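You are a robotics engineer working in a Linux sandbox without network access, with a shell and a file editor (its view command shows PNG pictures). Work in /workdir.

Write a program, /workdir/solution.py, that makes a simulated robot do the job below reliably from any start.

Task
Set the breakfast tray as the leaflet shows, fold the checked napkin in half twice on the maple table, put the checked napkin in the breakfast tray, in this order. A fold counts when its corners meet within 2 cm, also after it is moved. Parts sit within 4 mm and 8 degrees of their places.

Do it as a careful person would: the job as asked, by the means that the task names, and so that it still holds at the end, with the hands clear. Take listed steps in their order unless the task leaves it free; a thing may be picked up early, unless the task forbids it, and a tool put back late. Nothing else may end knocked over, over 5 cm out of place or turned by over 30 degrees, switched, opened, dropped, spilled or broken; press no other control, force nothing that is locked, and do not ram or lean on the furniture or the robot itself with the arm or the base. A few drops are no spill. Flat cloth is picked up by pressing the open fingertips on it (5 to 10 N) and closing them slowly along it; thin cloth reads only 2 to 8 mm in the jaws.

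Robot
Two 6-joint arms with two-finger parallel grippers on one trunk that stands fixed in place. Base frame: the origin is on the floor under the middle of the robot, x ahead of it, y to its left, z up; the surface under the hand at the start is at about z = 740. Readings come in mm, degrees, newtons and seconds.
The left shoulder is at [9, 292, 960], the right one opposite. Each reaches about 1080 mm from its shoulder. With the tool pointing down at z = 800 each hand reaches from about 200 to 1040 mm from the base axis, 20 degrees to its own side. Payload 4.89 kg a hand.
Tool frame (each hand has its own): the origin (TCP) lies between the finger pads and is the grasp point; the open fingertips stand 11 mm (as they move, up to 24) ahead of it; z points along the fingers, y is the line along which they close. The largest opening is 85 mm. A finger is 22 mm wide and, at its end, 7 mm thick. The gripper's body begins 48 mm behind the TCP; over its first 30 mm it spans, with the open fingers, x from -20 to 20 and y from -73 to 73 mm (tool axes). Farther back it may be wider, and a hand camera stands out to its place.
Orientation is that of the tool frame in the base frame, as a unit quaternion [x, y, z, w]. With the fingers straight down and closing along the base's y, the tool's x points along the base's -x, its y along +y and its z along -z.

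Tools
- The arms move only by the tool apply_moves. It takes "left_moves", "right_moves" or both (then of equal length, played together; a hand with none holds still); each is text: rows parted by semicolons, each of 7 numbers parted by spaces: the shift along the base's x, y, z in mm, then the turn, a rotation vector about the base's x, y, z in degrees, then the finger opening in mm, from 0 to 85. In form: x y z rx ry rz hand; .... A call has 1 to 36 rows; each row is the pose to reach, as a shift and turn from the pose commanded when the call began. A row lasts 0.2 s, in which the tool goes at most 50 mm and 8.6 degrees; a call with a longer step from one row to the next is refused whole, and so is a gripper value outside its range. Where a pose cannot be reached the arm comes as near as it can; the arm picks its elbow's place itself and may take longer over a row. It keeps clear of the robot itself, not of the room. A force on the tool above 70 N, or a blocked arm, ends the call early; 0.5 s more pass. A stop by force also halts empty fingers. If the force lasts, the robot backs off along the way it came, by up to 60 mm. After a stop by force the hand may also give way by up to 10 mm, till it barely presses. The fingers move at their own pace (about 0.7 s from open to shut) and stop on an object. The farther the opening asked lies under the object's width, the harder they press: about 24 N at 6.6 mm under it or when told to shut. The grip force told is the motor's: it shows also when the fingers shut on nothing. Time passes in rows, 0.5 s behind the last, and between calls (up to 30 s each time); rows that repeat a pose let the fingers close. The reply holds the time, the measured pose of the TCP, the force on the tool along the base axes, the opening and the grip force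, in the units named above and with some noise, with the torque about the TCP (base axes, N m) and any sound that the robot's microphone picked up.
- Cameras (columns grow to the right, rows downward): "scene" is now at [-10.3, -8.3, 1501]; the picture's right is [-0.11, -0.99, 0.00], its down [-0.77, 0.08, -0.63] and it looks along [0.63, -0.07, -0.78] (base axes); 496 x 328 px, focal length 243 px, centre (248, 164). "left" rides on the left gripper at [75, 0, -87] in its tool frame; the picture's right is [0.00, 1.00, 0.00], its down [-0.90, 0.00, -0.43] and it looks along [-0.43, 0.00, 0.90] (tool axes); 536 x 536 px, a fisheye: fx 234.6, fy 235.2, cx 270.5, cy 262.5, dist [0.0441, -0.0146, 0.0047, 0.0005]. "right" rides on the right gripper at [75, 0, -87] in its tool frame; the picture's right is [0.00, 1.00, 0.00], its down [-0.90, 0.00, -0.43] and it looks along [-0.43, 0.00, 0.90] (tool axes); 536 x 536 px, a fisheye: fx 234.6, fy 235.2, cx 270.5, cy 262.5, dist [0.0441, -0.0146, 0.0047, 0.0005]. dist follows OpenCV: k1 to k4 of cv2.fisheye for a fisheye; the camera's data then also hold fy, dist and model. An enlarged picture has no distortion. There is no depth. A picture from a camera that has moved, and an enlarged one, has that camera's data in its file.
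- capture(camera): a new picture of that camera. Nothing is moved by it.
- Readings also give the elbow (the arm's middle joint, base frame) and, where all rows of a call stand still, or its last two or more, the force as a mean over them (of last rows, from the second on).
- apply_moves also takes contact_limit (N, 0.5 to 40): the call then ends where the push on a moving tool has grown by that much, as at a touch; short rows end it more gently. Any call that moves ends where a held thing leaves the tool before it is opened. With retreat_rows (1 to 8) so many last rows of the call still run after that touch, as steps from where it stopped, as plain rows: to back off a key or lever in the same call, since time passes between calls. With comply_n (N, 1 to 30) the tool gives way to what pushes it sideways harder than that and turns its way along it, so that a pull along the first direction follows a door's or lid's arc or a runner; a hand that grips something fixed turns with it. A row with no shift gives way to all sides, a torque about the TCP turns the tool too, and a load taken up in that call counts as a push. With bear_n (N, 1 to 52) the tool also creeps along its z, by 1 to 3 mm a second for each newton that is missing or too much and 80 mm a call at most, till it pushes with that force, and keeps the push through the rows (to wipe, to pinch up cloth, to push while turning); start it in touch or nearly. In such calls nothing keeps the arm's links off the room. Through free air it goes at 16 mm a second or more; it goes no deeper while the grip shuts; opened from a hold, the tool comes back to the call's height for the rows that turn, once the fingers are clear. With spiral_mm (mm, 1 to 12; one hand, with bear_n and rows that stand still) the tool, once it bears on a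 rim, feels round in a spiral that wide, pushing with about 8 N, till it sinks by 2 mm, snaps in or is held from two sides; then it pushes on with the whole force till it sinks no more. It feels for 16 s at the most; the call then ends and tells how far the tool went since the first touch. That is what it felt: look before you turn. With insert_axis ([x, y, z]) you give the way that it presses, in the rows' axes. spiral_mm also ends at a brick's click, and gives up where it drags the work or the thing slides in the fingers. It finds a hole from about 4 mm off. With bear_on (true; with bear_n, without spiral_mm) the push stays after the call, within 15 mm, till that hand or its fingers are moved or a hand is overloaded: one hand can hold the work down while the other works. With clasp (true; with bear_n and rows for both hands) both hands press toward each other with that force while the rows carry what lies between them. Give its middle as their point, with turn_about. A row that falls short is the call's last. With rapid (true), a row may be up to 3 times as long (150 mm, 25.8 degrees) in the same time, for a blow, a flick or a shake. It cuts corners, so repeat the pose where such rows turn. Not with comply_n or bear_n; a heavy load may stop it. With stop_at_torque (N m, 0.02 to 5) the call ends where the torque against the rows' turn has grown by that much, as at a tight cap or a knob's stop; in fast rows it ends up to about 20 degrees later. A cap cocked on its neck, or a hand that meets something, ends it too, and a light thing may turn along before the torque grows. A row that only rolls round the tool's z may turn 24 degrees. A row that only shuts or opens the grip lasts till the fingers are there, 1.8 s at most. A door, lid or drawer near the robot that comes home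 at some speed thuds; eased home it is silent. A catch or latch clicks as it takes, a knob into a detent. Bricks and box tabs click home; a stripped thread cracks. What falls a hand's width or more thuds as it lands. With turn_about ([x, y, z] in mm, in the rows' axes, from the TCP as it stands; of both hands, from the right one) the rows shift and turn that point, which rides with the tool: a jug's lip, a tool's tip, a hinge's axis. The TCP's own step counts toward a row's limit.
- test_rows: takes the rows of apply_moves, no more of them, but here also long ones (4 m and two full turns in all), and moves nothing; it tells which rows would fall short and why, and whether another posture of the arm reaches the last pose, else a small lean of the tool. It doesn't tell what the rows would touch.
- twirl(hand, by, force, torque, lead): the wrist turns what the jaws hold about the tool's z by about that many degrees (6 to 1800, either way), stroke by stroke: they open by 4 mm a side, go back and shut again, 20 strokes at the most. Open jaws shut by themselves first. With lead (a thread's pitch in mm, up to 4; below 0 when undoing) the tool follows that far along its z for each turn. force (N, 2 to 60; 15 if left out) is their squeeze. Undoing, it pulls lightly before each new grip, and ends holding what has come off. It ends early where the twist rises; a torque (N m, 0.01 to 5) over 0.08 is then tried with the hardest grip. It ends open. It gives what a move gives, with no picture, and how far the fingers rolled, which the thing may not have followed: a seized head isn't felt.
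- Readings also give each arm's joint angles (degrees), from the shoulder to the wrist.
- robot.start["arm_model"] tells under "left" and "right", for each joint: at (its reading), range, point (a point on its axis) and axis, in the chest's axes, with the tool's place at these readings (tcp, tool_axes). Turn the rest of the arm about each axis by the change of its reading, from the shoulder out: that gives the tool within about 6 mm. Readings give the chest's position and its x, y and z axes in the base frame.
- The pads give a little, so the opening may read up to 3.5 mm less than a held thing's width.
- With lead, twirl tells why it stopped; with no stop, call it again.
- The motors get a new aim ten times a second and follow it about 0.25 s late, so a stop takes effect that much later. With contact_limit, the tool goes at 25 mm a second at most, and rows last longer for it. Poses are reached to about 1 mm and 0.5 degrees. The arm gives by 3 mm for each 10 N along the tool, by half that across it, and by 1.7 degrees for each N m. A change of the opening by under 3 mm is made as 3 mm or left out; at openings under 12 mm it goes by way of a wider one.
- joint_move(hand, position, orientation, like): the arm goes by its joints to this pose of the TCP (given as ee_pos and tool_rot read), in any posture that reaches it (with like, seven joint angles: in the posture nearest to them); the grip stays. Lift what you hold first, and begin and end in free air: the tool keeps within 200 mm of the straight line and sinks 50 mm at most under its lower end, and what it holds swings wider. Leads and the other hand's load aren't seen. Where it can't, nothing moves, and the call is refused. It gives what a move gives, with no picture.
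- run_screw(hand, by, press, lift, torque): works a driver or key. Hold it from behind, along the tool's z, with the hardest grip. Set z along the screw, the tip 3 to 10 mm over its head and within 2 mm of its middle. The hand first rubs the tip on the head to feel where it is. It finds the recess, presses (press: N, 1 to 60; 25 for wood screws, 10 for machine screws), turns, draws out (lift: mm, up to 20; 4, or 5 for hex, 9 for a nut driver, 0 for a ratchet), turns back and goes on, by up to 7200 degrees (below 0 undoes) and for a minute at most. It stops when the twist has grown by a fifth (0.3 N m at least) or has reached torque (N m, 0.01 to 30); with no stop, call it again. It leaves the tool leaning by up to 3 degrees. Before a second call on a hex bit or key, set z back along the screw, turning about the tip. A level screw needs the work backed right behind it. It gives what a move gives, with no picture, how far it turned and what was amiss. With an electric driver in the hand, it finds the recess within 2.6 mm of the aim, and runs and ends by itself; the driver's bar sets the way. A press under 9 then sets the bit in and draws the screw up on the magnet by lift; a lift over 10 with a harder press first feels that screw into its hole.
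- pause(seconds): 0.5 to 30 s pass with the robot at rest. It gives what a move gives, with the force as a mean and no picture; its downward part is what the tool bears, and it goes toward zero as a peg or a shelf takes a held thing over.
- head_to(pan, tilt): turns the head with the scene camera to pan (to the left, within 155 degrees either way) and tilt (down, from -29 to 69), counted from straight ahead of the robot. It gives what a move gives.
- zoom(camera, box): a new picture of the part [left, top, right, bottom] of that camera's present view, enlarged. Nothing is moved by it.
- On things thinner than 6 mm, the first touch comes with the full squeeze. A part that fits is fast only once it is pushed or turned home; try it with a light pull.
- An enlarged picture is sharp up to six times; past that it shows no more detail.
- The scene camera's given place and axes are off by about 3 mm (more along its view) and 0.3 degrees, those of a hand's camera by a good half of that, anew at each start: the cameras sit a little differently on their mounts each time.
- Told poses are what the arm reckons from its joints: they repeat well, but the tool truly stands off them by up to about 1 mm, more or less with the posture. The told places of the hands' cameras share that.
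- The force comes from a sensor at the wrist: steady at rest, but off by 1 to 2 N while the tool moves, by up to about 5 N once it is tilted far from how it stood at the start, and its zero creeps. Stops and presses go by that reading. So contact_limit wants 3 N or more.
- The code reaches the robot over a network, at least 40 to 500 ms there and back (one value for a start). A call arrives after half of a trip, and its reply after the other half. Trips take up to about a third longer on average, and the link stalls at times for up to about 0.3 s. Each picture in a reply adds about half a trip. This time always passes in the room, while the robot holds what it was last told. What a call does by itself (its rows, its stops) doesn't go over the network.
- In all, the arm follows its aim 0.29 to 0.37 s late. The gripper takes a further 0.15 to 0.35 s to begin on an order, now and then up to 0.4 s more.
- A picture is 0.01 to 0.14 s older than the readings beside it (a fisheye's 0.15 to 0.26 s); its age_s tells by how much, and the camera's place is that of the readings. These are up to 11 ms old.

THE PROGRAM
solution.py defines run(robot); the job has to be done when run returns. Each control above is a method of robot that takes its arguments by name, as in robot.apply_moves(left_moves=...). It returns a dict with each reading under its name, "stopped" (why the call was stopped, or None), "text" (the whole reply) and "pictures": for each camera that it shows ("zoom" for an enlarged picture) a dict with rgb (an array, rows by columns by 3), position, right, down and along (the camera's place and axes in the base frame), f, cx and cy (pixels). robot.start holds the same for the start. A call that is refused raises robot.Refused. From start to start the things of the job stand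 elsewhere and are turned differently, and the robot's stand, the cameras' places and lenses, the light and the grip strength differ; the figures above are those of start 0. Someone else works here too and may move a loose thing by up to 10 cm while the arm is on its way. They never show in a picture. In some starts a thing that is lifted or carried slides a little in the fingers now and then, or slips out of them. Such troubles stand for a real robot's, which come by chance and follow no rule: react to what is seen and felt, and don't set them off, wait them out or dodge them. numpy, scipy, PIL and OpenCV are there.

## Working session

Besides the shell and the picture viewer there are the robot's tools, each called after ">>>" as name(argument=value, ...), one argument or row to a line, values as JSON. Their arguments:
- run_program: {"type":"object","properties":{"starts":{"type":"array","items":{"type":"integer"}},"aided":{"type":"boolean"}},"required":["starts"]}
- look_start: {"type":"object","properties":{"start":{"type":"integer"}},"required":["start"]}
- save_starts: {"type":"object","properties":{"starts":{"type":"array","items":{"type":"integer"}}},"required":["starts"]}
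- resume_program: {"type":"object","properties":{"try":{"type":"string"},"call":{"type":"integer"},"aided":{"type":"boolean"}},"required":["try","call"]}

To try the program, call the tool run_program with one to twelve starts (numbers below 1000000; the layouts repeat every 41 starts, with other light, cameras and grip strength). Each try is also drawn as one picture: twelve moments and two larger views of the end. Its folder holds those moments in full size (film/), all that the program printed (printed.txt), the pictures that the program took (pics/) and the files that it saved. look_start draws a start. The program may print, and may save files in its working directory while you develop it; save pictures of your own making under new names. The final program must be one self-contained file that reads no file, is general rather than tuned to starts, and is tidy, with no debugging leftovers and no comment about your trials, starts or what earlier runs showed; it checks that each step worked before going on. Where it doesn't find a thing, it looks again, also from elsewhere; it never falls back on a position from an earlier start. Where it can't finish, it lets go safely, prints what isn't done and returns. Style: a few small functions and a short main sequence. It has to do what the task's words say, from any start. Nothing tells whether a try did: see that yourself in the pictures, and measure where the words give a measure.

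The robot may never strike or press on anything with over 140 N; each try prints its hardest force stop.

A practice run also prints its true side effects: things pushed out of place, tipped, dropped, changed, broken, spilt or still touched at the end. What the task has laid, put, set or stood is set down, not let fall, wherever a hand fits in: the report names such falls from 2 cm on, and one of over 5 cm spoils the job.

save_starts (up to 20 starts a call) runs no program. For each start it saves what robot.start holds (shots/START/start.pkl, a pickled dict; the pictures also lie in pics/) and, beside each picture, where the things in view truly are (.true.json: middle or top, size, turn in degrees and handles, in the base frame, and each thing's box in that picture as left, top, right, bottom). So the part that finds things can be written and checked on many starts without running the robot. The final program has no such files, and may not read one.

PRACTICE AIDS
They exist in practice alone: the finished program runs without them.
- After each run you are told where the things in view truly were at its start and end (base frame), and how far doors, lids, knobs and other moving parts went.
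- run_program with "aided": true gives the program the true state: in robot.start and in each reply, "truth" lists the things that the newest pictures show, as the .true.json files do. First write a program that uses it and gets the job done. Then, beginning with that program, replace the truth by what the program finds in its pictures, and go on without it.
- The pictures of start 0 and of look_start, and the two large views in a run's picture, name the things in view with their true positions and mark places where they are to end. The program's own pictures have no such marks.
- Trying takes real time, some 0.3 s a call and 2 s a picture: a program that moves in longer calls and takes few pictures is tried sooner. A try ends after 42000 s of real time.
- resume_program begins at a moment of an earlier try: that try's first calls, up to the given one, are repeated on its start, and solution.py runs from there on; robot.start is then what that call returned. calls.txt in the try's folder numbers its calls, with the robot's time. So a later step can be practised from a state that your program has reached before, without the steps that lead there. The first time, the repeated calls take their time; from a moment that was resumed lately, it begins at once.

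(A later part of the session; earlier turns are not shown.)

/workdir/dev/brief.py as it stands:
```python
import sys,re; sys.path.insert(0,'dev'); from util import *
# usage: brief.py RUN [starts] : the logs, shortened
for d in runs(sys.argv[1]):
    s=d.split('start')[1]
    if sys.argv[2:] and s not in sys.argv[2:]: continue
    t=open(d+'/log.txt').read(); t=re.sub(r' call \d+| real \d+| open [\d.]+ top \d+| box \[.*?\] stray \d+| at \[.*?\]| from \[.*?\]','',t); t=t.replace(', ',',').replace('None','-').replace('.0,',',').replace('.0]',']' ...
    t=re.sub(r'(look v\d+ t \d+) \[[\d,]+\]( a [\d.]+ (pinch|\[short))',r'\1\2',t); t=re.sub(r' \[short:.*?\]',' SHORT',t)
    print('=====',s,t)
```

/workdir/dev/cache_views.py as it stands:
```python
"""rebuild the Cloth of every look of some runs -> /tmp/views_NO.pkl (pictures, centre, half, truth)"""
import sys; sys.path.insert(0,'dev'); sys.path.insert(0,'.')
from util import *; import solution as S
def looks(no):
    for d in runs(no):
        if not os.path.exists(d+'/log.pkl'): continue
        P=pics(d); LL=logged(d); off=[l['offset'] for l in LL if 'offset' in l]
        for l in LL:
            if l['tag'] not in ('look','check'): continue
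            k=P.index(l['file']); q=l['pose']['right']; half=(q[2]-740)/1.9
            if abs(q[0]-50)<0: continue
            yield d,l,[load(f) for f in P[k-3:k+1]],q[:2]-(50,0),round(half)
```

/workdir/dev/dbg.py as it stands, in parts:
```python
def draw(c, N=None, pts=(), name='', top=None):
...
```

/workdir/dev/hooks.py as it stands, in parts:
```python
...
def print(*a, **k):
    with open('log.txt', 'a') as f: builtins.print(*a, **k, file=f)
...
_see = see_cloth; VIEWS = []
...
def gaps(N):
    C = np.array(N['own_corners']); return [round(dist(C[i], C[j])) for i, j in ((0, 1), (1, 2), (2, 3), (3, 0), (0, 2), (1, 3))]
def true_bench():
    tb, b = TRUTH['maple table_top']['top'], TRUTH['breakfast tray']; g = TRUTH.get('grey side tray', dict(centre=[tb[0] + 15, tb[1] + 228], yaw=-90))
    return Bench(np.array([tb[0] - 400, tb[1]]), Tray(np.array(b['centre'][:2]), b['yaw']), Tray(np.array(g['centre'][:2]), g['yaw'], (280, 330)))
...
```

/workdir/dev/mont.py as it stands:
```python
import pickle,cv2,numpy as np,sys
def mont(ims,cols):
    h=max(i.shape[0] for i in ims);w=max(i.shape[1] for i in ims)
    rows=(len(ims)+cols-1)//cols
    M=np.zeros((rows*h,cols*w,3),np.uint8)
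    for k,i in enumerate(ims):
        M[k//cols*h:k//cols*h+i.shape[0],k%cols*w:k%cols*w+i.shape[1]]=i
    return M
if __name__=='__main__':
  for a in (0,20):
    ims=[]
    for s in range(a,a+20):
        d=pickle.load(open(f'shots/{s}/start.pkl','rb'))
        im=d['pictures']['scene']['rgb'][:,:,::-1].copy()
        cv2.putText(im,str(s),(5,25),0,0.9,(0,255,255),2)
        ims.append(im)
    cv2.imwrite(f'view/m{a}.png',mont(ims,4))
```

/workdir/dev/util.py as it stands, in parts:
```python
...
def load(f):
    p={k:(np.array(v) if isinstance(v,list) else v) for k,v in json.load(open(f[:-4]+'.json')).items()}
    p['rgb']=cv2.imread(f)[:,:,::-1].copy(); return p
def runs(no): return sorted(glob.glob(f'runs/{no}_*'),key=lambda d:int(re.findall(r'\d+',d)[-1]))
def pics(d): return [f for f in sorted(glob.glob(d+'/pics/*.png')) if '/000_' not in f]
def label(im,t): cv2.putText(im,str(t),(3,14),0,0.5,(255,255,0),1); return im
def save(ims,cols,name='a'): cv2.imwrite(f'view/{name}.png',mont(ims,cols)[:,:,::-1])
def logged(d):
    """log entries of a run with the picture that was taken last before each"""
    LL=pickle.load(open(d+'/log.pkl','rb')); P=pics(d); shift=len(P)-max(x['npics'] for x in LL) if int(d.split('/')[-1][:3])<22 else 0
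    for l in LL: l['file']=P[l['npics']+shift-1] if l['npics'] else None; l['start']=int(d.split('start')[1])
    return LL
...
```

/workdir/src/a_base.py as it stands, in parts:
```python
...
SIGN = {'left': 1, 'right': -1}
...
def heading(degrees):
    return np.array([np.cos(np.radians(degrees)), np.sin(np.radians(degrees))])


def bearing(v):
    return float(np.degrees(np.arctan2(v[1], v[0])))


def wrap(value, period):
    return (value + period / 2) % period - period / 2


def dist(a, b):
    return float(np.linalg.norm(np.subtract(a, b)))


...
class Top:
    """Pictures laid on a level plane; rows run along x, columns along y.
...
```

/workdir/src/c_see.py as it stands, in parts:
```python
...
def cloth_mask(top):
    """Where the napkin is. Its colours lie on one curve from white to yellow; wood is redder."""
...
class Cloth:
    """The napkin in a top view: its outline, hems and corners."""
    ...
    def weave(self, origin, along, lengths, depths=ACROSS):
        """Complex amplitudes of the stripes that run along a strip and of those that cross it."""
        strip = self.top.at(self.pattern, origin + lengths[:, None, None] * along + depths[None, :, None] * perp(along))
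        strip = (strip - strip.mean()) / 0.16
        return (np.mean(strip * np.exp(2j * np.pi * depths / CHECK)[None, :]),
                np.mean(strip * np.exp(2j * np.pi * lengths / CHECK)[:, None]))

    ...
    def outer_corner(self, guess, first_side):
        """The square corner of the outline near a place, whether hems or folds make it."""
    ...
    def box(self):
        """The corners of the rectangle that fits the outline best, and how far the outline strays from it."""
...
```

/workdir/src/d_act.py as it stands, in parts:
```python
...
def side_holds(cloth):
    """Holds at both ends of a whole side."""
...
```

```bash
cd /workdir; python dev/brief.py 025 0 7 27 17 13 | grep -v "^ pre\|^ post" | cut -c1-250; python dev/brief.py 025 30 | tail -12 | grep -v "^ pre\|^ post" | cut -c1-250
```

```text
===== 0 
check v1 t 9 [113,19,142,134,118,123] a 0.21 pinch [6.4] pinch [8.4] un [4] trail right
look v2 t 47 [164,252,181,145,202,295] a 0.43
look v3 t 49 [164,252,181,145,202,295] a 0.43
look v4 t 51 [164,252,181,145,202,295] a 0.43
look v5 t 53 a 0.43 pinch [0.4,4.4] un [0.4] pinch [0] un [0] pinch [3.2] [STOP: stopped in row 3 (left hand): the held thing left the tool; the comman]
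look v6 t 94 [172,202,216,142,203,294] a 0.41
look v7 t 96 a 0.41 pinch [2,2] un [2,2] hold 140 p175 flaws [-,2] turn -68/-68 LAY
look v8 t 124 [212,273,201,177,233,356] a 0.54
look v9 t 126 [212,273,201,177,233,356] a 0.65 [[82,-51,1],[-90,-174,2],[-96,99,1],[104,125,7]] pinch [5.6,2] [STOP: stopped in row 4 (left hand): the held thing left the tool; the comman]
look v10 t 145 [203,236,241,186,245,352] a 0.56
look v11 t 147 a 0.66 pinch [2.8,2] un [2.8,2] hold 124 p25 flaws [20,-] turn 15/15 LAY
look v12 t 176 a 0.75 pinch [2,2] hold 242 p386 flaws [2,5] turn 0/0 >263 w [2,2]
half v14 t 198 [290,188,291,195,347,348] w [2,2] seen [[35,142],[33,-145]] true [[30,141,1],[39,-149,1],[202,-146,94],[203,145,91]]
 held-l t 201 w [2,2] [291,12,291,20,289,294] [[-11,144,1],[-5,-147,1],[6,-144,5],[9,147,1]] un [2,2]
look v15 t 220 [296,8,296,4,292,300] a 0.51 [[-4,146,1],[4,-150,1],[0,-146,6],[-2,150,1]]
check v16 t 234 [296,8,296,4,292,300] a 0.51 [[-3,146,1],[4,-150,1],[0,-146,6],[-1,150,1]]
check v17 t 245 [290,19,291,4,288,293] a 0.51 [[27,141,1],[-22,-144,-16],[-34,-140,-2],[30,144,1]] tip [298. 116.] edge -0 [[61,283,1],[12,-2,-16],[0,2,-2],[64,286,1]] SHORT
 scooped t 256 w [2,85.2] [283,8,282,4,280,286] [[27,137,1],[-26,-141,17],[-32,-136,18],[30,139,1]] pinch [7.6]
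half v19 t 277 [234,6,233,4,232,235] w [2,2.4] seen [[49,56],[56,-90]] true [[46,56,2],[231,69,144],[231,74,140],[45,52,1]]
 held-l t 280 w [2,2.4] [46,6,49,6,44,51] [[-16,0,6],[17,-2,38],[18,4,34],[-18,-2,1]] un [2.4]
check v20 t 305 [12,14,17,3,14,12] a 0.27 [[4,-3,3],[-6,3,1],[0,6,13],[3,-5,1]]
check v21 t 320 [12,15,16,3,14,12] a 0.26 [[4,-3,-6],[-3,2,-14],[-3,7,0],[3,-6,-7]] tip [ 295. -118.] edge 0 [[9,-11,-6],[2,-6,-14],[2,-1,0],[8,-14,-7]] SHORT
 scooped t 330 w [85.2,3.2] [7,21,19,5,14,2] [[0,0,8],[2,-5,3],[-2,10,17],[1,-4,5]]
check v22 t 347 [8,23,26,8,18,8] a 0.29 [[-1,2,10],[-4,2,17],[13,-8,6],[-9,4,11]]
check v23 t 359 [12,18,25,9,16,17] a 0.29 [[-2,3,10],[0,-4,20],[11,-6,6],[-10,6,11]] pinch [3.2] pinch [4.4] pinch [4.4] un [4] trail right
look v24 t 407 [39,35,29,5,28,42] a 0.28 [[14,2,1],[-17,-20,11],[-12,13,1],[16,5,4]]
END le "solution.py",line 1718,in run
    fold_and_stow(rig,bench,spreader); park(rig); print('\nDONE',end='')
    ~~~~~~~~~~~~~^^^^^^^^^^^^^^^^^^^^^^
  File "solution.py",line 1678,in g
    r = f(*a,**k); after(r,*a,**k); return r
  File "solution.py",line 1581,in fold_and_stow
    folds,view = int(spreader.step(cloth)),(bench.lane + (130,0),250)
                      ~~~~~~~~~~~~~^^^^^^^
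  File "solution.py",line 1468,in step
    rig,lane,choice = self.rig,self.bench.lane,self.choose(cloth)
                                                   ~~~~~~~~~~~^^^^^^^
  File "solution.py",line 1456,in choose
    options += corner_holds(cloth) * (cloth.openness > 0.28 and not self.lately('lay','lay','lay'))
               ~~~~~~~~~~~~~~~~~~~~^~~~~~~~~~~~~~~~~~~~~~~~~~~~~~~~~~~~~~~~~~~~~~~~~~~~~~~~~~~~~~~~~~
TypeError: can't multiply sequence by non-int of type 'numpy.bool'

 t 410.7

===== 7 
check v1 t 9 [105,21,191,193,121,175] a 0.26 pinch [2.1] un [2.1] trail right
look v2 t 34 [90,227,233,272,141,309] a 0.42
look v3 t 37 [90,227,233,272,141,309] a 0.41
look v4 t 39 [90,227,233,272,141,309] a 0.42
look v5 t 42 a 0.42 pinch [2.1,2.1] un [2.1,1.6] hold 138 p176 flaws [-,1] turn -14/-14 LAY
look v6 t 71 [144,254,202,192,316,239] a 0.42
look v7 t 74 [144,254,202,192,316,239] a 0.59
look v8 t 86 [146,295,221,197,354,244] a 0.43
look v9 t 89 a 0.65 pinch [2.1,2.1] hold 262 p392 flaws [2,2] turn 11/11 >263 w [2.1,2.1]
half v10 t 108 [182,297,168,286,342,337] w [2.1,2.1] seen - true [[45,-137,1],[202,-147,93],[207,150,94],[67,148,1]] un [2.1,2.1]
look v11 t 118 [93,291,107,289,313,299] a 0.63 [[-66,-140,1],[28,-146,2],[72,140,4],[-34,146,1]] pinch [2.1,2.1] hold 262 p388 flaws [7,2] turn -6/-6 >262 w [2.1,2.1]
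half v13 t 137 [195,289,193,294,354,346] w [2.1,2.1] seen [[37,145],[32,-137]] true [[201,-148,95],[30,-139,1],[34,150,1],[205,146,90]]
 held-l t 141 w [2.1,2.1] [17,289,16,292,293,289] [[6,-147,1],[-10,-143,2],[-6,146,1],[10,145,2]] un [2.1,2.1]
look v14 t 159 [12,292,9,296,302,286] a 0.50 [[7,-152,1],[0,-142,1],[0,150,1],[-6,144,2]]
check v15 t 174 [10,294,9,297,303,288] a 0.51 [[4,-152,1],[-1,-143,1],[1,151,1],[-5,145,2]]
check v16 t 185 [9,290,8,293,298,284] a 0.51 [[-32,-146,-5],[-34,-137,-5],[37,144,1],[30,140,2]]
check v17 t 195 [8,291,9,292,299,285] a 0.51 [[-35,-145,-9],[-37,-137,-8],[40,144,1],[33,139,2]] tip [352. 117.] edge 2 [[0,1,-9],[-2,9,-8],[75,290,1],[68,285,2]]
 scooped t 209 w [1.6,85.3] [11,287,10,288,296,279] [[-38,-143,14],[-38,-134,8],[42,142,1],[34,136,2]] pinch [1.6]
half v19 t 230 [9,238,13,235,243,230] w [1.6,1.6] seen - true [[230,78,143],[230,81,134],[32,63,3],[43,69,1]] un [1.6,1.6]
check v20 t 240 [7,116,13,112,123,105] a 0.35 [[60,8,3],[53,7,2],[-62,-11,3],[-51,-5,2]]
look v21 t 242 [7,116,13,112,123,105] a 0.35 [[60,8,3],[53,7,2],[-62,-11,3],[-51,-5,2]] pinch [2.1,2.1] un [2.1,2.1] hold 111 p178 flaws [-,3] turn 5/5 LAY
look v22 t 273 [184,279,245,170,364,237] a 0.50
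look v23 t 275 a 0.59 pinch [6,2.1] [STOP: stopped in row 4 (left hand): the held thing left the tool; the comman]
look v24 t 297 [172,211,251,182,337,224] a 0.47
look v25 t 299 a 0.52 pinch [2.1,4.7] [STOP: stopped in row 4 (right hand): the held thing left the tool; the comma]
look v26 t 318 [230,176,245,196,343,253] a 0.53
look v27 t 320 a 0.57 pinch [1.6] un [1.6] trail right
look v28 t 347 a 0.39 pinch [2.1] un [2.1] trail right
look v29 t 372 a 0.36 pinch [2.3,8.3] [STOP: stopped in row 4 (right hand): the held thing left the tool; the comma]
look v30 t 391 [152,136,145,130,272,33] a 0.26
END le "solution.py",line 1718,in run
    fold_and_stow(rig,bench,spreader); park(rig); print('\nDONE',end='')
    ~~~~~~~~~~~~~^^^^^^^^^^^^^^^^^^^^^^
  File "solution.py",line 1678,in g
    r = f(*a,**k); after(r,*a,**k); return r
  File "solution.py",line 1581,in fold_and_stow
    folds,view = int(spreader.step(cloth)),(bench.lane + (130,0),250)
                      ~~~~~~~~~~~~~^^^^^^^
  File "solution.py",line 1468,in step
    rig,lane,choice = self.rig,self.bench.lane,self.choose(cloth)
                                                   ~~~~~~~~~~~^^^^^^^
  File "solution.py",line 1456,in choose
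    options += corner_holds(cloth) * (cloth.openness > 0.28 and not self.lately('lay','lay','lay'))
               ~~~~~~~~~~~~~~~~~~~~^~~~~~~~~~~~~~~~~~~~~~~~~~~~~~~~~~~~~~~~~~~~~~~~~~~~~~~~~~~~~~~~~~
TypeError: can't multiply sequence by non-int of type 'numpy.bool'

 t 394.7

===== 13 
check v1 t 13 [105,22,149,142,119,128] a 0.23 pinch [0] pinch [2.2] un [2.2] trail right
look v2 t 56 [83,34,208,115,116,182] a 0.38 [[28,26,1],[15,-56,1],[1,-87,4],[-44,116,1]]
look v3 t 60 [83,34,208,115,116,182] a 0.38 [[28,26,1],[15,-56,1],[1,-87,4],[-44,116,1]] pinch [3,1.9] un [3,1.9] hold 138 p129 flaws [-,10] turn -18/-18 LAY
look v4 t 94 [167,127,179,139,223,213] a 0.35
look v5 t 98 a 0.55 pinch [1.9,7.8] un [1.9,3.3] hold 141 p154 flaws [3,-] turn 102/102 LAY
look v6 t 133 a 0.67 pinch [1.9,1.9] un [1.9,1.5] hold 148 p188 flaws [1,-] turn -8/-8 LAY
look v7 t 168 a 0.84 pinch [1.9] un [1.9] trail right
look v8 t 198 [197,203,231,162,392,65] a 0.49
look v9 t 202 a 0.49 pinch [1.9,4.1] un [1.9,1.5] hold 111 p163 flaws [3,-] turn -44/-44 LAY
look v10 t 239 a 0.49 pinch [1.9,1.9] un [1.9,1.9] hold 133 p191 flaws [2,-] turn -10/-10 LAY
look v11 t 274 a 0.67 pinch [6.7,1.9] un [1.9,1.9] hold 124 p154 flaws [8,-] turn 1/1 LAY
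look v12 t 310 a 0.61 pinch [1.5] un [1.1] trail right
look v13 t 340 a 0.30 pinch [3] pinch [1.9] un [1.9] trail right
look v14 t 384 [74,231,88,71,158,144] a 0.28 [[18,34,1],[50,100,9],[-59,-104,1],[-10,-31,6]]
END le "solution.py",line 1718,in run
    fold_and_stow(rig,bench,spreader); park(rig); print('\nDONE',end='')
    ~~~~~~~~~~~~~^^^^^^^^^^^^^^^^^^^^^^
  File "solution.py",line 1678,in g
    r = f(*a,**k); after(r,*a,**k); return r
  File "solution.py",line 1581,in fold_and_stow
    folds,view = int(spreader.step(cloth)),(bench.lane + (130,0),250)
                      ~~~~~~~~~~~~~^^^^^^^
  File "solution.py",line 1468,in step
    rig,lane,choice = self.rig,self.bench.lane,self.choose(cloth)
                                                   ~~~~~~~~~~~^^^^^^^
  File "solution.py",line 1456,in choose
    options += corner_holds(cloth) * (cloth.openness > 0.28 and not self.lately('lay','lay','lay'))
               ~~~~~~~~~~~~~~~~~~~~^~~~~~~~~~~~~~~~~~~~~~~~~~~~~~~~~~~~~~~~~~~~~~~~~~~~~~~~~~~~~~~~~~
TypeError: can't multiply sequence by non-int of type 'numpy.bool'

 t 388.9

===== 17 
check v1 t 10 [121,19,183,149,117,170] a 0.22 pinch [2.4] un [2.4] trail right
look v2 t 36 [161,246,116,181,85,331] a 0.54
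look v3 t 39 a 0.54 pinch [1.9,1.9] un [1.9,1.9] hold 134 p176 flaws [-,3] turn 51/51 LAY
look v4 t 73 [282,192,230,163,321,297] a 0.45
look v5 t 75 a 0.62 pinch [1.6,1.9] un [1.6,1.6] hold 131 p154 flaws [10,-] turn 5/5 LAY
look v6 t 106 [118,256,182,220,276,282] a 0.69 [[45,-113,1],[-73,-121,1],[-75,135,1],[103,99,1]] pinch [1.9,1.6] un [1.9,1.6] hold 129 p177 flaws [1,-] turn -6/-6 LAY
look v7 t 138 a 0.60 pinch [1.9] un [1.6] trail right
look v8 t 165 [153,247,264,145,383,126] a 0.45
look v9 t 168 a 0.46 pinch [1.6,1.9] un [1.6,1.9] hold 137 p182 flaws [3,-] turn -39/-39 LAY
look v10 t 200 a 0.76 pinch [1.9,1.9] hold 253 p360 flaws [3,7] turn -102/-102 >261 w [1.9,1.9]
half v11 t 224 [188,290,173,279,340,333] w [1.9,1.9] seen - true [[42,-144,4],[210,-147,91],[202,143,93],[50,135,11]] un [1.9,1.9]
look v12 t 234 [126,287,91,280,301,305] a 0.64 [[-58,-141,4],[68,-142,2],[40,144,3],[-51,139,11]] pinch [1.9,4.8] hold 255 p389 flaws [7,4] turn -1/-1 >262 w [1.9,1.9]
half v14 t 255 [188,291,189,288,345,346] w [1.9,1.9] seen [[31,138],[45,-153]] true [[208,-145,97],[46,-153,1],[34,138,3],[198,143,96]]
 held-l t 259 w [1.9,1.9] [23,289,13,289,291,288] [[20,-144,4],[-2,-144,1],[-14,145,2],[-4,144,8]] un [1.9,1.9]
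look v15 t 279 [10,295,37,271,290,277] a 0.49 [[14,-138,4],[23,-142,1],[-7,151,1],[-29,129,-19]]
check v16 t 295 [12,296,36,275,290,282] a 0.51 [[1,-140,4],[11,-146,1],[10,150,2],[-22,134,2]]
check v17 t 307 [12,288,36,268,283,274] a 0.51 [[-30,-133,3],[-21,-140,-1],[42,141,1],[8,132,8]]
check v18 t 318 [14,287,35,266,282,273] a 0.51 [[-34,-131,2],[-24,-139,-3],[46,139,1],[13,131,8]] tip [301. 115.] edge 2 [[1,12,2],[11,4,-3],[81,282,1],[48,274,8]] SHORT
 scooped t 332 w [1.6,85.2] [14,288,35,271,286,275] [[-36,-133,11],[-24,-139,9],[48,140,1],[14,133,8]] pinch [2.9]
half v20 t 354 [12,234,20,233,233,234] w [1.2,2.4] seen [[34,51],[53,-98]] true [[230,78,133],[230,67,137],[41,29,5],[40,49,1]]
 held-l t 358 w [1.2,2.4] [12,40,22,35,43,38] [[12,12,25],[13,1,29],[-12,-17,4],[-13,5,1]] un [2.4]
check v21 t 385 [25,17,22,18,37,7] a 0.27 [[10,16,7],[-6,-2,1],[-2,-18,2],[-1,4,0]]
check v22 t 402 [25,18,23,23,37,12] a 0.26 [[4,17,3],[-6,-1,-11],[-3,-18,-6],[5,2,-15]]
check v23 t 414 [27,17,23,25,37,12] a 0.26 [[0,17,-1],[-4,-2,-19],[-2,-18,-14],[6,2,-20]] tip [ 296. -116.] edge 1 [[7,2,-1],[2,-17,-19],[4,-33,-14],[13,-13,-20]] SHORT
 scooped t 425 w [85.2,1.6] [37,13,22,36,47,19] [[4,22,17],[-8,-3,-8],[-8,-16,-7],[11,-4,-7]]
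check v24 t 444 [162,24,129,43,171,121] a 0.28 [[13,-93,19],[-20,65,29],[-8,77,12],[15,-50,20]]
END Enough()
 t 448.1

===== 27 
check v1 t 10 [118,9,180,160,109,183] a 0.23 pinch [2] un [2] trail right
look v2 t 37 [121,276,245,236,193,356] a 0.71
look v3 t 40 [121,276,245,236,193,356] a 0.70
look v4 t 43 [121,276,245,236,193,356] a 0.71
look v5 t 46 a 0.70 pinch [2,2] un [2,2] hold 147 p177 flaws [-,3] turn 48/48 LAY
look v6 t 78 [282,176,209,185,271,331] a 0.61
look v7 t 81 a 0.73 pinch [2,2] hold 249 p391 flaws [4,2] turn 3/3 >263 w [2,2]
half v9 t 104 [286,181,292,185,353,331] w [2,2] seen [[36,146],[35,-142]] true [[202,-150,93],[195,136,90],[38,149,1],[39,-143,6]]
 held-l t 107 w [2,2] [284,14,292,11,294,282] [[7,-145,6],[3,139,2],[-7,149,1],[-3,-143,3]] un [2,2]
look v10 t 128 [298,1,299,3,298,299] a 0.51 [[-4,-149,2],[2,149,2],[2,149,1],[0,-150,1]]
check v11 t 144 [298,2,298,3,297,299] a 0.52 [[0,-148,2],[-2,150,2],[-2,148,1],[4,-150,1]]
check v12 t 155 [295,2,295,2,294,296] a 0.52 [[-33,-144,-3],[31,144,2],[32,144,1],[-31,-144,-3]] tip [299. 115.] edge -1 [[1,2,-3],[65,290,2],[66,289,1],[3,1,-3]] SHORT
 scooped t 167 w [2,85.2] [291,2,287,8,290,288] [[-34,-142,17],[30,142,2],[31,140,1],[-28,-140,12]] pinch [1.6]
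half v14 t 188 [233,14,231,5,233,230] w [2,1.6] seen - true [[232,74,142],[47,58,1],[40,52,11],[231,70,139]] un [2,1.6]
check v15 t 199 [117,12,120,6,124,114] a 0.33
look v16 t 202 a 0.34 SHORT pinch [6,2] un [2.4,2] hold 140 p175 flaws [1,-] turn 96/-84 LAY
look v17 t 230 [75,50,119,12,108,86] a 0.19
END le "solution.py",line 1718,in run
    fold_and_stow(rig,bench,spreader); park(rig); print('\nDONE',end='')
    ~~~~~~~~~~~~~^^^^^^^^^^^^^^^^^^^^^^
  File "solution.py",line 1678,in g
    r = f(*a,**k); after(r,*a,**k); return r
  File "solution.py",line 1581,in fold_and_stow
    folds,view = int(spreader.step(cloth)),(bench.lane + (130,0),250)
                      ~~~~~~~~~~~~~^^^^^^^
  File "solution.py",line 1468,in step
    rig,lane,choice = self.rig,self.bench.lane,self.choose(cloth)
                                                   ~~~~~~~~~~~^^^^^^^
  File "solution.py",line 1456,in choose
    options += corner_holds(cloth) * (cloth.openness > 0.28 and not self.lately('lay','lay','lay'))
               ~~~~~~~~~~~~~~~~~~~~^~~~~~~~~~~~~~~~~~~~~~~~~~~~~~~~~~~~~~~~~~~~~~~~~~~~~~~~~~~~~~~~~~
TypeError: can't multiply sequence by non-int of type 'numpy.bool'

 t 234.7

look v15 t 355 [298,9,294,7,293,299] a 0.51 [[0,-148,1],[4,150,3],[-2,146,5],[-2,-148,8]]
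check v16 t 370 [297,8,293,7,293,297] a 0.51 [[-2,-148,1],[6,150,3],[-2,146,5],[-2,-148,8]]
check v17 t 381 [294,8,291,7,291,295] a 0.51 [[-34,-142,-4],[39,143,3],[31,141,5],[-37,-142,2]] tip [353. 117.] edge 3 [[-1,2,-4],[72,287,3],[64,285,5],[-4,2,2]]
 scooped t 394 w [2,85.3] [290,8,289,4,286,293] [[-34,-140,13],[38,142,3],[30,140,5],[-36,-142,16]] pinch [0] un [0] pinch [4.1]
half v19 t 426 [233,10,232,2,230,235] w [2,1.7] seen [[46,73],[47,-72]] true [[229,76,140],[42,63,1],[46,72,1],[230,77,142]]
 held-l t 430 w [2,1.7] [47,10,44,2,43,48] [[16,4,31],[-18,-9,1],[-14,0,1],[16,4,33]] un [1.7]
check v20 t 456 [22,10,20,9,12,29] a 0.31 [[0,7,3],[-6,-14,1],[0,-5,1],[6,12,9]]
END Enough()
 t 459.5
```

```bash
cd /workdir; cat dev/t_choice.py dev/util.py dev/dbg.py | head -90; cat > dev/mkcache.py <<'E'
import sys; sys.path.insert(0,'dev'); from cache_views import *
# usage: mkcache.py RUN : tops and masks of all looks -> /tmp/tops_RUN.pkl
out=[]
for d,l,P,c,half in looks(sys.argv[1]):
    top=S.Top(P,c,half); m=S.cloth_mask(top)
    if m is None or m.sum()<1500: continue
    t=dict(top.__dict__); t['rgb']=t['rgb'].astype(np.uint8)
    for k in('light','red','yellow'): t[k]=t[k].astype(np.float16)
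    out.append(dict(start=d.split('start')[1],view=l['view'],tag=l['tag'],N=l['N'],top=t,mask=m,half=half,centre=c))
pickle.dump(out,open(f'/tmp/tops_{sys.argv[1]}.pkl','wb')); print(len(out))
E
(python dev/mkcache.py 025 & python dev/mkcache.py 023; wait) 2>&1 | tail
```

```text
from cache_views import *
# usage: t_choice.py RUN starts... : the hold that would be chosen in each look
ims=[]; from collections import Counter; cnt=Counter()
for d,l,P,xy,half in looks(sys.argv[1]):
    if l['tag']!='look' or str(l['start']) not in sys.argv[2:]: continue
    S.TRUTH.clear()
    for t in json.load(open(f"shots/{l['start']}/pics/000_scene.true.json"))['things']: S.TRUTH[t['name']+('_top' if 'top' in t else '')]=t
    bench=S.true_bench(); c=S._see(P,xy,half)
    if not c or np.abs(c.outline-xy).max()>half-6: continue
    O=[h for h in S.side_holds(c)+S.corner_holds(c)*bool(c.openness>.28) if h.feasible(c,bench)]; h=max(O,key=lambda h:h.promise) if O else None
    kind='trail' if not h else 'side' if all(h.corners) else 'corner' if h.promise>95 else 'end'; cnt[kind]+=1
    im=S.draw(c,l['N'],h.places if h else (),'')[60:440]
    ims.append(label(cv2.resize(im,(250,190),interpolation=cv2.INTER_AREA),f"{l['start']} {kind} "+(f"{h.promise:.0f} t{h.turn:.0f} s{h.span:.0f}" if h else '')))
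save(ims,7); print(cnt)
import json,glob,cv2,numpy as np,pickle,re,sys,os
sys.path.insert(0,os.path.dirname(__file__))
from mont import mont
def load(f):
    p={k:(np.array(v) if isinstance(v,list) else v) for k,v in json.load(open(f[:-4]+'.json')).items()}
    p['rgb']=cv2.imread(f)[:,:,::-1].copy(); return p
def runs(no): return sorted(glob.glob(f'runs/{no}_*'),key=lambda d:int(re.findall(r'\d+',d)[-1]))
def pics(d): return [f for f in sorted(glob.glob(d+'/pics/*.png')) if '/000_' not in f]
def label(im,t): cv2.putText(im,str(t),(3,14),0,0.5,(255,255,0),1); return im
def save(ims,cols,name='a'): cv2.imwrite(f'view/{name}.png',mont(ims,cols)[:,:,::-1])
def logged(d):
    """log entries of a run with the picture that was taken last before each"""
    LL=pickle.load(open(d+'/log.pkl','rb')); P=pics(d); shift=len(P)-max(x['npics'] for x in LL) if int(d.split('/')[-1][:3])<22 else 0
    for l in LL: l['file']=P[l['npics']+shift-1] if l['npics'] else None; l['start']=int(d.split('start')[1])
    return LL
def calibrated(l):
    from scipy.spatial.transform import Rotation
    p=load(l['file'])
    if p['position'][2]<1400 and 'offset' in l:
        q=l['pose']['right']; p['position']=p['position']+Rotation.from_euler('ZXY',[q[3],q[5],180-q[4]],degrees=True).apply(l['offset'])
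    return p


def draw(c, N=None, pts=(), name='', top=None):
    top = top or c.top
    im = top.rgb.astype(np.uint8).copy()
    px = lambda q: tuple(int(round(v)) for v in ((np.asarray(q[:2]) - top.origin) / top.scale)[::-1])
    if c is not None:
        cv2.drawContours(im, cv2.findContours(c.mask.astype(np.uint8), 0, 1)[0], -1, (0, 0, 255), 1)
        for h in c.hems:
            cv2.line(im, px(h.start), px(h.end), (0, 200, 0), 2)
        for q in c.corners: cv2.circle(im, px(q.tip), 7, (255, 0, 255) if q.flaw < WHOLE else (0, 255, 255), 2)
    for q in (N['own_corners'] if N else []): cv2.circle(im, px(q), 3, (255, 0, 0), -1)
    for q in pts: cv2.drawMarker(im, px(q), (0, 0, 0), 0, 14, 2)
    im = im[::-1, ::-1].copy(); cv2.putText(im, name, (3, 18), 0, 0.6, (0, 0, 255), 2); return im
219
226
```

```bash
cd /workdir; cat > dev/tops.py <<'E'
import sys; sys.path.insert(0,'dev'); sys.path.insert(0,'.')
from util import *; import solution as S
def cloths(no, whole=True, tags=('look',)):
    for e in pickle.load(open(f'/tmp/tops_{no}.pkl','rb')):
        if e['tag'] not in tags: continue
        top=S.Top.__new__(S.Top); top.__dict__.update({k:(v.astype(np.float32) if isinstance(v,np.ndarray) and v.dtype==np.float16 else v) for k,v in e['top'].items()})
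        c=S.Cloth(top,e['mask'])
        if whole and np.abs(c.outline-e['centre']).max()>e['half']-6: continue
        yield e,c
def bench_of(start):
    S.TRUTH.clear()
    for t in json.load(open(f"shots/{start}/pics/000_scene.true.json"))['things']: S.TRUTH[t['name']+('_top' if 'top' in t else '')]=t
    return S.true_bench()
E
cat > /tmp/t1.py <<'E'
import sys; sys.path.insert(0,'dev'); from tops import *
from itertools import combinations
from collections import Counter
cnt=Counter(); sig=Counter()
for no in('023','025'):
  for e,c in cloths(no):
    C=np.array(e['N']['own_corners'])[:,:2]; ids=[]
    for q in c.corners:
        d=np.linalg.norm(C-q.tip,axis=1); k=int(d.argmin()) if d.min()<22 else None
        w=np.array(c.weave(q.tip,q.first,S.ACROSS)); col=np.abs(S.wrap(np.angle(w)*S.CHECK/2/np.pi-S.BORDER,S.CHECK))<S.CHECK/4
        ids.append((k,q)); sig[(k,int(col.sum()))]+=1
    has=bool(S.side_holds(c)); adj=[(round(S.dist(a[1].tip,b[1].tip))) for a,b in combinations(ids,2) if None not in(a[0],b[0]) and (a[0]-b[0])%2]
    cnt[(has,len(ids),bool(adj))]+=1
    if adj and not has: print(no,e['start'],e['view'],f'{c.openness:.2f}',adj)
print(sorted(cnt.items())); print(sorted(sig.items(),key=str))
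E
python /tmp/t1.py
```

```text
023 1 9 0.39 [146]
023 6 3 0.47 [105]
023 6 5 0.47 [105]
023 12 2 0.43 [226, 249]
023 12 3 0.43 [227, 249]
023 13 2 0.57 [167]
023 13 3 0.57 [167]
023 16 6 0.46 [132]
023 20 2 0.46 [236]
023 20 3 0.46 [236]
023 22 4 0.46 [78]
023 22 5 0.34 [213]
023 22 21 0.44 [155]
023 25 5 0.44 [172, 176]
025 7 3 0.41 [231]
025 7 5 0.42 [231]
025 7 23 0.59 [184]
025 7 27 0.57 [246]
025 13 10 0.49 [129]
025 16 4 0.41 [88]
025 16 5 0.42 [159]
025 16 6 0.36 [159]
025 22 3 0.36 [201]
025 22 5 0.36 [204]
025 22 8 0.68 [191]
025 22 12 0.65 [214]
025 25 20 0.63 [183]
025 30 8 0.63 [272]
[((False, 0, False), 58), ((False, 1, False), 74), ((False, 2, False), 29), ((False, 2, True), 19), ((False, 3, False), 7), ((False, 3, True), 7), ((False, 4, True), 1), ((False, 5, True), 1), ((True, 2, False), 7), ((True, 2, True), 24), ((True, 3, False), 5), ((True, 3, True), 22), ((True, 4, False), 6), ((True, 4, True), 27)]
[((0, 0), 72), ((0, 1), 4), ((0, 2), 1), ((1, 0), 1), ((1, 1), 86), ((2, 1), 3), ((2, 2), 95), ((3, 1), 61), ((3, 2), 3), ((None, 0), 31), ((None, 1), 84), ((None, 2), 55)]
```

```bash
cd /workdir; cat > /tmp/t2.py <<'E'
import sys; sys.path.insert(0,'dev'); from tops import *
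for no in('023','025'):
  for e,c in cloths(no,tags=('look','check')):
    g=S.gaps(e['N']); s=sorted(g)
    if s[1]<45 and c.openness<0.58:
        try: C,stray=c.box()
        except Exception as x: print('err',x); continue
        if stray<40: print(no,e['start'],e['view'],e['tag'],g,f'a {c.openness:.2f}',sorted(round(S.dist(C[k].tip,C[k-1].tip)) for k in range(2)),f'stray {stray:.0f}', 'FOLD2' if s[-1]<60 else '')
E
python /tmp/t2.py
```

```text
023 1 15 look [288, 4, 290, 4, 290, 288] a 0.49 [143, 293] stray 4 
023 1 16 check [292, 3, 291, 4, 291, 292] a 0.50 [143, 296] stray 4 
023 1 17 check [288, 17, 289, 5, 290, 287] a 0.50 [144, 296] stray 6 
023 1 20 look [281, 31, 290, 6, 296, 276] a 0.50 [145, 296] stray 3 
023 1 21 check [279, 26, 287, 6, 292, 273] a 0.50 [146, 292] stray 4 
023 1 24 look [281, 29, 292, 5, 296, 276] a 0.50 [145, 297] stray 3 
023 1 25 check [277, 27, 285, 6, 291, 271] a 0.50 [146, 292] stray 4 
023 6 9 look [281, 6, 282, 9, 284, 280] a 0.50 [145, 295] stray 15 
023 12 12 look [3, 294, 10, 291, 293, 292] a 0.48 [142, 292] stray 9 
023 12 13 check [3, 293, 10, 291, 293, 291] a 0.49 [141, 295] stray 7 
023 12 14 check [9, 292, 10, 291, 293, 290] a 0.49 [142, 296] stray 7 
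023 12 17 look [10, 290, 10, 288, 289, 288] a 0.49 [143, 294] stray 7 
023 12 18 check [9, 288, 10, 287, 289, 286] a 0.49 [143, 291] stray 8 
023 12 21 look [9, 290, 10, 289, 290, 288] a 0.49 [142, 295] stray 7 
023 12 22 check [5, 287, 10, 285, 286, 285] a 0.49 [144, 291] stray 8 
023 12 25 look [7, 291, 10, 289, 290, 289] a 0.49 [142, 295] stray 7 
023 12 26 check [5, 287, 10, 285, 287, 285] a 0.49 [144, 290] stray 7 
023 12 29 look [6, 291, 10, 289, 291, 289] a 0.49 [143, 294] stray 7 
023 12 30 check [5, 287, 10, 285, 287, 286] a 0.49 [144, 289] stray 7 
023 13 7 look [286, 7, 291, 6, 285, 292] a 0.49 [140, 297] stray 5 
023 13 8 check [288, 9, 291, 6, 285, 294] a 0.49 [142, 300] stray 16 
023 13 9 check [289, 9, 291, 6, 286, 294] a 0.50 [142, 300] stray 6 
023 13 12 check [15, 13, 13, 2, 11, 14] a 0.26 [149, 149] stray 5 FOLD2
023 13 13 check [12, 13, 11, 2, 10, 12] a 0.26 [146, 148] stray 5 FOLD2
023 13 14 check [12, 13, 10, 2, 9, 12] a 0.26 [149, 150] stray 5 FOLD2
023 13 15 check [12, 12, 10, 2, 9, 13] a 0.26 [150, 151] stray 6 FOLD2
023 13 16 check [11, 12, 10, 2, 9, 11] a 0.26 [145, 149] stray 6 FOLD2
023 13 17 check [11, 12, 12, 3, 9, 11] a 0.25 [141, 149] stray 9 FOLD2
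023 13 18 check [11, 12, 12, 3, 9, 11] a 0.25 [138, 149] stray 9 FOLD2
023 13 19 check [11, 13, 14, 2, 12, 12] a 0.24 [133, 149] stray 10 FOLD2
023 13 20 check [16, 13, 20, 3, 17, 18] a 0.20 [109, 150] stray 8 FOLD2
023 13 21 check [16, 13, 20, 3, 17, 18] a 0.19 [105, 149] stray 7 FOLD2
023 13 22 look [24, 89, 51, 16, 66, 38] a 0.17 [97, 151] stray 9 
023 13 23 look [34, 24, 55, 30, 25, 55] a 0.25 [137, 160] stray 12 FOLD2
023 13 24 look [60, 28, 48, 43, 79, 30] a 0.24 [139, 152] stray 21 
023 13 25 look [102, 28, 81, 27, 105, 79] a 0.31 [156, 171] stray 28 
023 13 26 look [268, 23, 232, 32, 261, 239] a 0.48 [143, 288] stray 13 
023 13 27 look [252, 20, 200, 35, 235, 218] a 0.36 [135, 261] stray 38 
023 17 10 look [2, 293, 8, 287, 295, 285] a 0.50 [144, 293] stray 2 
023 17 11 check [4, 292, 8, 288, 296, 284] a 0.50 [143, 295] stray 2 
023 17 12 check [10, 292, 6, 291, 297, 286] a 0.50 [143, 295] stray 3 
023 17 15 look [7, 294, 6, 290, 296, 288] a 0.50 [143, 295] stray 5 
023 17 16 check [5, 293, 7, 290, 296, 286] a 0.49 [144, 292] stray 3 
023 17 19 look [8, 290, 7, 288, 295, 283] a 0.49 [143, 295] stray 10 
023 17 20 check [5, 286, 7, 283, 290, 279] a 0.49 [145, 290] stray 5 
023 17 23 look [8, 290, 7, 287, 294, 283] a 0.49 [142, 294] stray 9 
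023 17 24 check [5, 286, 7, 283, 290, 280] a 0.49 [145, 290] stray 4 
023 17 27 look [9, 291, 7, 287, 294, 284] a 0.49 [143, 295] stray 8 
023 17 28 check [6, 287, 6, 283, 290, 281] a 0.49 [144, 290] stray 5 
023 17 31 look [8, 291, 7, 287, 293, 284] a 0.49 [143, 295] stray 8 
023 17 32 check [5, 286, 6, 283, 289, 279] a 0.49 [144, 290] stray 5 
023 18 12 look [289, 6, 290, 4, 288, 291] a 0.50 [144, 297] stray 3 
023 18 13 check [290, 5, 291, 4, 288, 293] a 0.51 [144, 298] stray 4 
023 18 14 check [287, 15, 290, 3, 288, 290] a 0.51 [145, 299] stray 4 
023 18 17 check [5, 8, 9, 5, 12, 2] a 0.27 [148, 154] stray 5 FOLD2
023 18 18 check [8, 10, 13, 6, 16, 3] a 0.27 [149, 154] stray 6 FOLD2
023 18 19 check [10, 13, 28, 16, 19, 16] a 0.21 [116, 154] stray 9 FOLD2
023 18 20 check [10, 13, 28, 16, 19, 16] a 0.20 [110, 154] stray 9 FOLD2
023 18 21 look [27, 13, 28, 8, 21, 33] a 0.27 [149, 158] stray 17 FOLD2
023 18 22 look [108, 11, 110, 9, 109, 108] a 0.32 [144, 194] stray 19 
023 18 23 look [98, 39, 135, 27, 125, 114] a 0.28 [124, 210] stray 32 
023 18 29 look [12, 293, 5, 289, 287, 295] a 0.51 [147, 297] stray 5 
023 18 30 check [11, 294, 5, 291, 289, 296] a 0.51 [147, 298] stray 6 
023 18 31 check [13, 291, 5, 288, 286, 293] a 0.52 [148, 298] stray 7 
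023 23 8 look [292, 5, 292, 5, 294, 290] a 0.48 [140, 296] stray 5 
023 23 9 check [292, 6, 294, 5, 296, 290] a 0.49 [141, 298] stray 5 
023 23 10 check [291, 7, 293, 4, 295, 289] a 0.49 [140, 297] stray 5 
023 23 13 check [15, 5, 14, 9, 18, 9] a 0.26 [148, 151] stray 14 FOLD2
023 23 14 check [14, 6, 15, 8, 18, 9] a 0.26 [149, 152] stray 14 FOLD2
023 23 15 check [11, 9, 14, 9, 18, 6] a 0.26 [148, 152] stray 14 FOLD2
023 23 16 check [23, 11, 14, 18, 31, 5] a 0.27 [149, 154] stray 12 FOLD2
023 25 17 look [35, 267, 6, 290, 294, 263] a 0.51 [146, 294] stray 4 
023 25 18 check [36, 267, 7, 289, 294, 262] a 0.51 [146, 295] stray 4 
023 25 19 check [35, 265, 10, 288, 291, 262] a 0.50 [144, 295] stray 7 
023 25 22 look [35, 262, 17, 285, 289, 258] a 0.50 [145, 295] stray 11 
023 25 23 check [35, 265, 9, 286, 291, 260] a 0.51 [146, 296] stray 5 
023 25 24 check [36, 260, 16, 283, 287, 256] a 0.50 [145, 294] stray 7 
023 25 27 look [35, 260, 19, 284, 287, 257] a 0.50 [145, 296] stray 10 
023 25 28 check [35, 261, 8, 284, 288, 257] a 0.51 [146, 295] stray 5 
023 25 29 check [34, 258, 17, 281, 284, 255] a 0.50 [145, 294] stray 7 
023 25 32 look [35, 262, 20, 286, 289, 259] a 0.50 [145, 296] stray 10 
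023 25 33 check [35, 255, 19, 279, 283, 252] a 0.49 [145, 292] stray 8 
023 25 36 look [34, 258, 20, 284, 286, 257] a 0.49 [144, 295] stray 13 
023 25 37 check [35, 260, 15, 282, 286, 256] a 0.50 [145, 295] stray 6 
023 25 38 check [35, 257, 17, 281, 283, 255] a 0.50 [144, 294] stray 8 
025 0 15 look [296, 8, 296, 4, 292, 300] a 0.51 [146, 298] stray 4 
025 0 16 check [296, 8, 296, 4, 292, 300] a 0.51 [146, 298] stray 3 
025 0 17 check [290, 19, 291, 4, 288, 293] a 0.51 [147, 298] stray 4 
025 0 20 check [12, 14, 17, 3, 14, 12] a 0.27 [148, 155] stray 9 FOLD2
025 0 21 check [12, 15, 16, 3, 14, 12] a 0.26 [145, 153] stray 9 FOLD2
025 0 22 check [8, 23, 26, 8, 18, 8] a 0.29 [157, 160] stray 15 FOLD2
025 0 23 check [12, 18, 25, 9, 16, 17] a 0.29 [157, 160] stray 15 FOLD2
025 0 24 look [39, 35, 29, 5, 28, 42] a 0.28 [147, 165] stray 18 FOLD2
025 6 22 look [286, 15, 298, 6, 295, 289] a 0.51 [146, 298] stray 4 
025 7 14 look [12, 292, 9, 296, 302, 286] a 0.50 [144, 297] stray 15 
025 7 15 check [10, 294, 9, 297, 303, 288] a 0.51 [146, 299] stray 6 
025 7 16 check [9, 290, 8, 293, 298, 284] a 0.51 [146, 296] stray 6 
025 7 17 check [8, 291, 9, 292, 299, 285] a 0.51 [146, 299] stray 7 
025 7 21 look [7, 116, 13, 112, 123, 105] a 0.35 [146, 198] stray 12 
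025 17 15 look [10, 295, 37, 271, 290, 277] a 0.49 [143, 294] stray 10 
025 17 16 check [12, 296, 36, 275, 290, 282] a 0.51 [147, 294] stray 10 
025 17 17 check [12, 288, 36, 268, 283, 274] a 0.51 [148, 291] stray 13 
025 17 18 check [14, 287, 35, 266, 282, 273] a 0.51 [148, 291] stray 13 
025 17 21 check [25, 17, 22, 18, 37, 7] a 0.27 [145, 157] stray 10 FOLD2
025 17 22 check [25, 18, 23, 23, 37, 12] a 0.26 [144, 157] stray 9 FOLD2
025 17 23 check [27, 17, 23, 25, 37, 12] a 0.26 [140, 158] stray 8 FOLD2
025 17 24 check [162, 24, 129, 43, 171, 121] a 0.28 [139, 170] stray 19 
025 22 22 look [2, 296, 12, 296, 297, 295] a 0.50 [143, 299] stray 17 
025 27 10 look [298, 1, 299, 3, 298, 299] a 0.51 [146, 298] stray 1 
025 27 11 check [298, 2, 298, 3, 297, 299] a 0.52 [147, 299] stray 2 
025 27 12 check [295, 2, 295, 2, 294, 296] a 0.52 [148, 298] stray 4 
025 27 16 look [117, 12, 120, 6, 124, 114] a 0.34 [148, 190] stray 22 
025 30 15 look [298, 9, 294, 7, 293, 299] a 0.51 [146, 297] stray 3 
025 30 16 check [297, 8, 293, 7, 293, 297] a 0.51 [146, 297] stray 4 
025 30 17 check [294, 8, 291, 7, 291, 295] a 0.51 [146, 296] stray 4 
```

```bash
cd /workdir; cat > dev/t_half.py <<'E'
import sys; sys.path.insert(0,'dev'); sys.path.insert(0,'.')
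from util import *; import solution as S
# usage: t_half.py RUN : what trailing_corners saw at each 'half'
ims=[]
for d in runs(sys.argv[1]):
    if not os.path.exists(d+'/log.pkl'): continue
    P=pics(d); LL=logged(d)
    for j,l in enumerate(LL):
        if l['tag']!='half': continue
        n=min(2,l['npics']-LL[j-1]['npics']); C=np.array(l['N']['own_corners']); low=C[C[:,2]<775]; mid=(l['pose']['left'][:2]+l['pose']['right'][:2])/2
        span=abs(l['pose']['left'][1]-l['pose']['right'][1]); length=293 if span>200 else 146; s=f"{l['start']} v{l['view']} L{length}"
        for f,(hand,first) in zip(P[l['npics']-n:l['npics']],(('left',-90),('right',0))):
            guess=np.array([mid[0]-170,mid[1]+S.SIGN[hand]*length/2]); c=S._see([load(f)],guess,90); q=c and c.outer_corner(guess,S.heading(first))
            s+=f' | {hand[0]} '+(f'flaw {q.flaw:.0f} dir {S.bearing(q.first)-first:.0f} true {[(p-[*q.tip,740]).round().astype(int).tolist() for p in low if S.dist(p[:2],q.tip)<60]}' if q else 'none')
            if c and (not q or q.flaw>7): ims.append(label(cv2.resize(S.draw(c,l['N'],[q.tip] if q else ()),(300,300)),f"{l['start']} v{l['view']} {hand}"))
        print(s)
save(ims,6)
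E
python dev/t_half.py 025
```

```text
0 v14 L293 | l flaw 2 dir -2 true [[-4, -1, 1]] | r flaw 5 dir 0 true [[6, -4, 1]]
0 v19 L146 | l flaw 1 dir 4 true [[-3, 0, 2], [-4, -4, 1]] | r flaw 3 dir 4 true []
6 v9 L293 | l flaw 12 dir 1 true [[10, -12, 8]]
6 v13 L293 | l flaw 12 dir 0 true [[8, -13, 6]]
6 v17 L293 | l flaw 10 dir 1 true [[7, -9, 9]]
6 v21 L293 | l flaw 3 dir 3 true [[0, 2, 2]] | r flaw 3 dir 0 true [[1, -3, 1]]
7 v10 L293 | l flaw 9 dir -2 true [[2, -4, 1]]
7 v13 L293 | l flaw 1 dir 1 true [[-2, 5, 1]] | r flaw 2 dir -3 true [[-2, -1, 1]]
7 v19 L146 | l flaw 1 dir 6 true [[0, 10, 3], [11, 16, 1]] | r flaw 3 dir 0 true []
17 v11 L293 | l flaw 9 dir 0 true [[11, -6, 11]]
17 v14 L293 | l flaw 2 dir 3 true [[3, -1, 3]] | r flaw 4 dir 1 true [[1, 0, 1]]
17 v20 L146 | l flaw 7 dir 5 true [[7, -22, 5], [6, -2, 1]] | r flaw 0 dir 6 true []
22 v17 L293 | l flaw 7 dir 6 true [[7, -1, 1]]
22 v21 L293 | l flaw 3 dir 0 true [[-1, 1, 1]] | r flaw 6 dir -4 true [[8, 2, 1]]
25 v16 L293 | l flaw 11 dir 8 true [[8, -7, 1]]
25 v23 L293 | l flaw 11 dir 3 true [[12, 4, 1]]
27 v9 L293 | l flaw 6 dir -3 true [[0, 1, 1]] | r flaw 3 dir 3 true [[3, 0, 6]]
27 v14 L146 | l flaw 1 dir 10 true [[8, 14, 1], [1, 8, 11]] | r flaw 2 dir 3 true []
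30 v14 L293 | l flaw 5 dir 4 true [[3, -1, 14]] | r flaw 1 dir 0 true [[-3, -2, 1]]
30 v19 L146 | l flaw 6 dir 2 true [[-3, -9, 1], [1, 0, 1]] | r flaw 11 dir 0 true []
```

View /workdir/view/a.png

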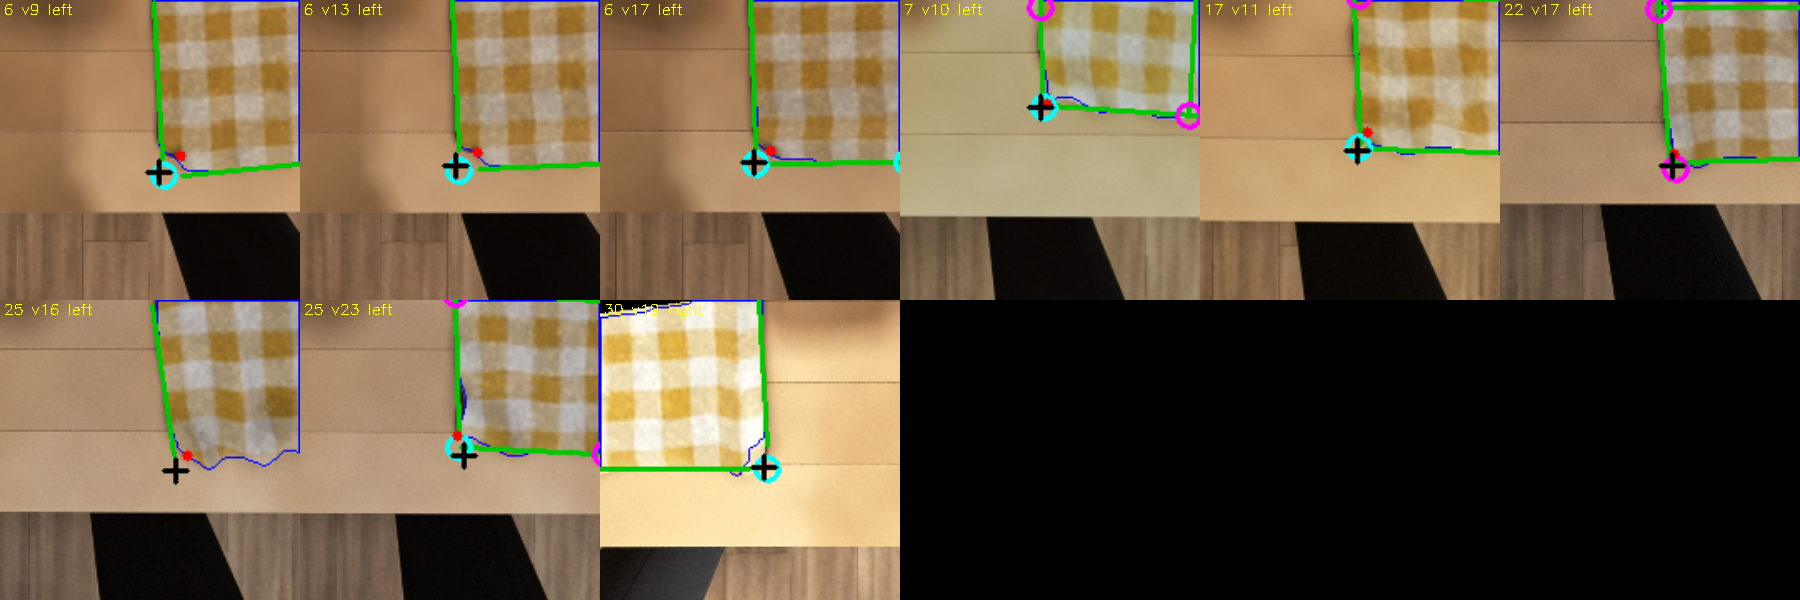

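```bash
cd /workdir; sed -i 's/if c and (not q or q.flaw>7):/if c and (length<200 if sys.argv[2:] else not q or q.flaw>7):/; s/(300,300)),f/(360,360)),f/; s/save(ims,6)/save(ims,4)/' dev/t_half.py; python dev/t_half.py 025 strip >/dev/null
```

```text
(no output)
```

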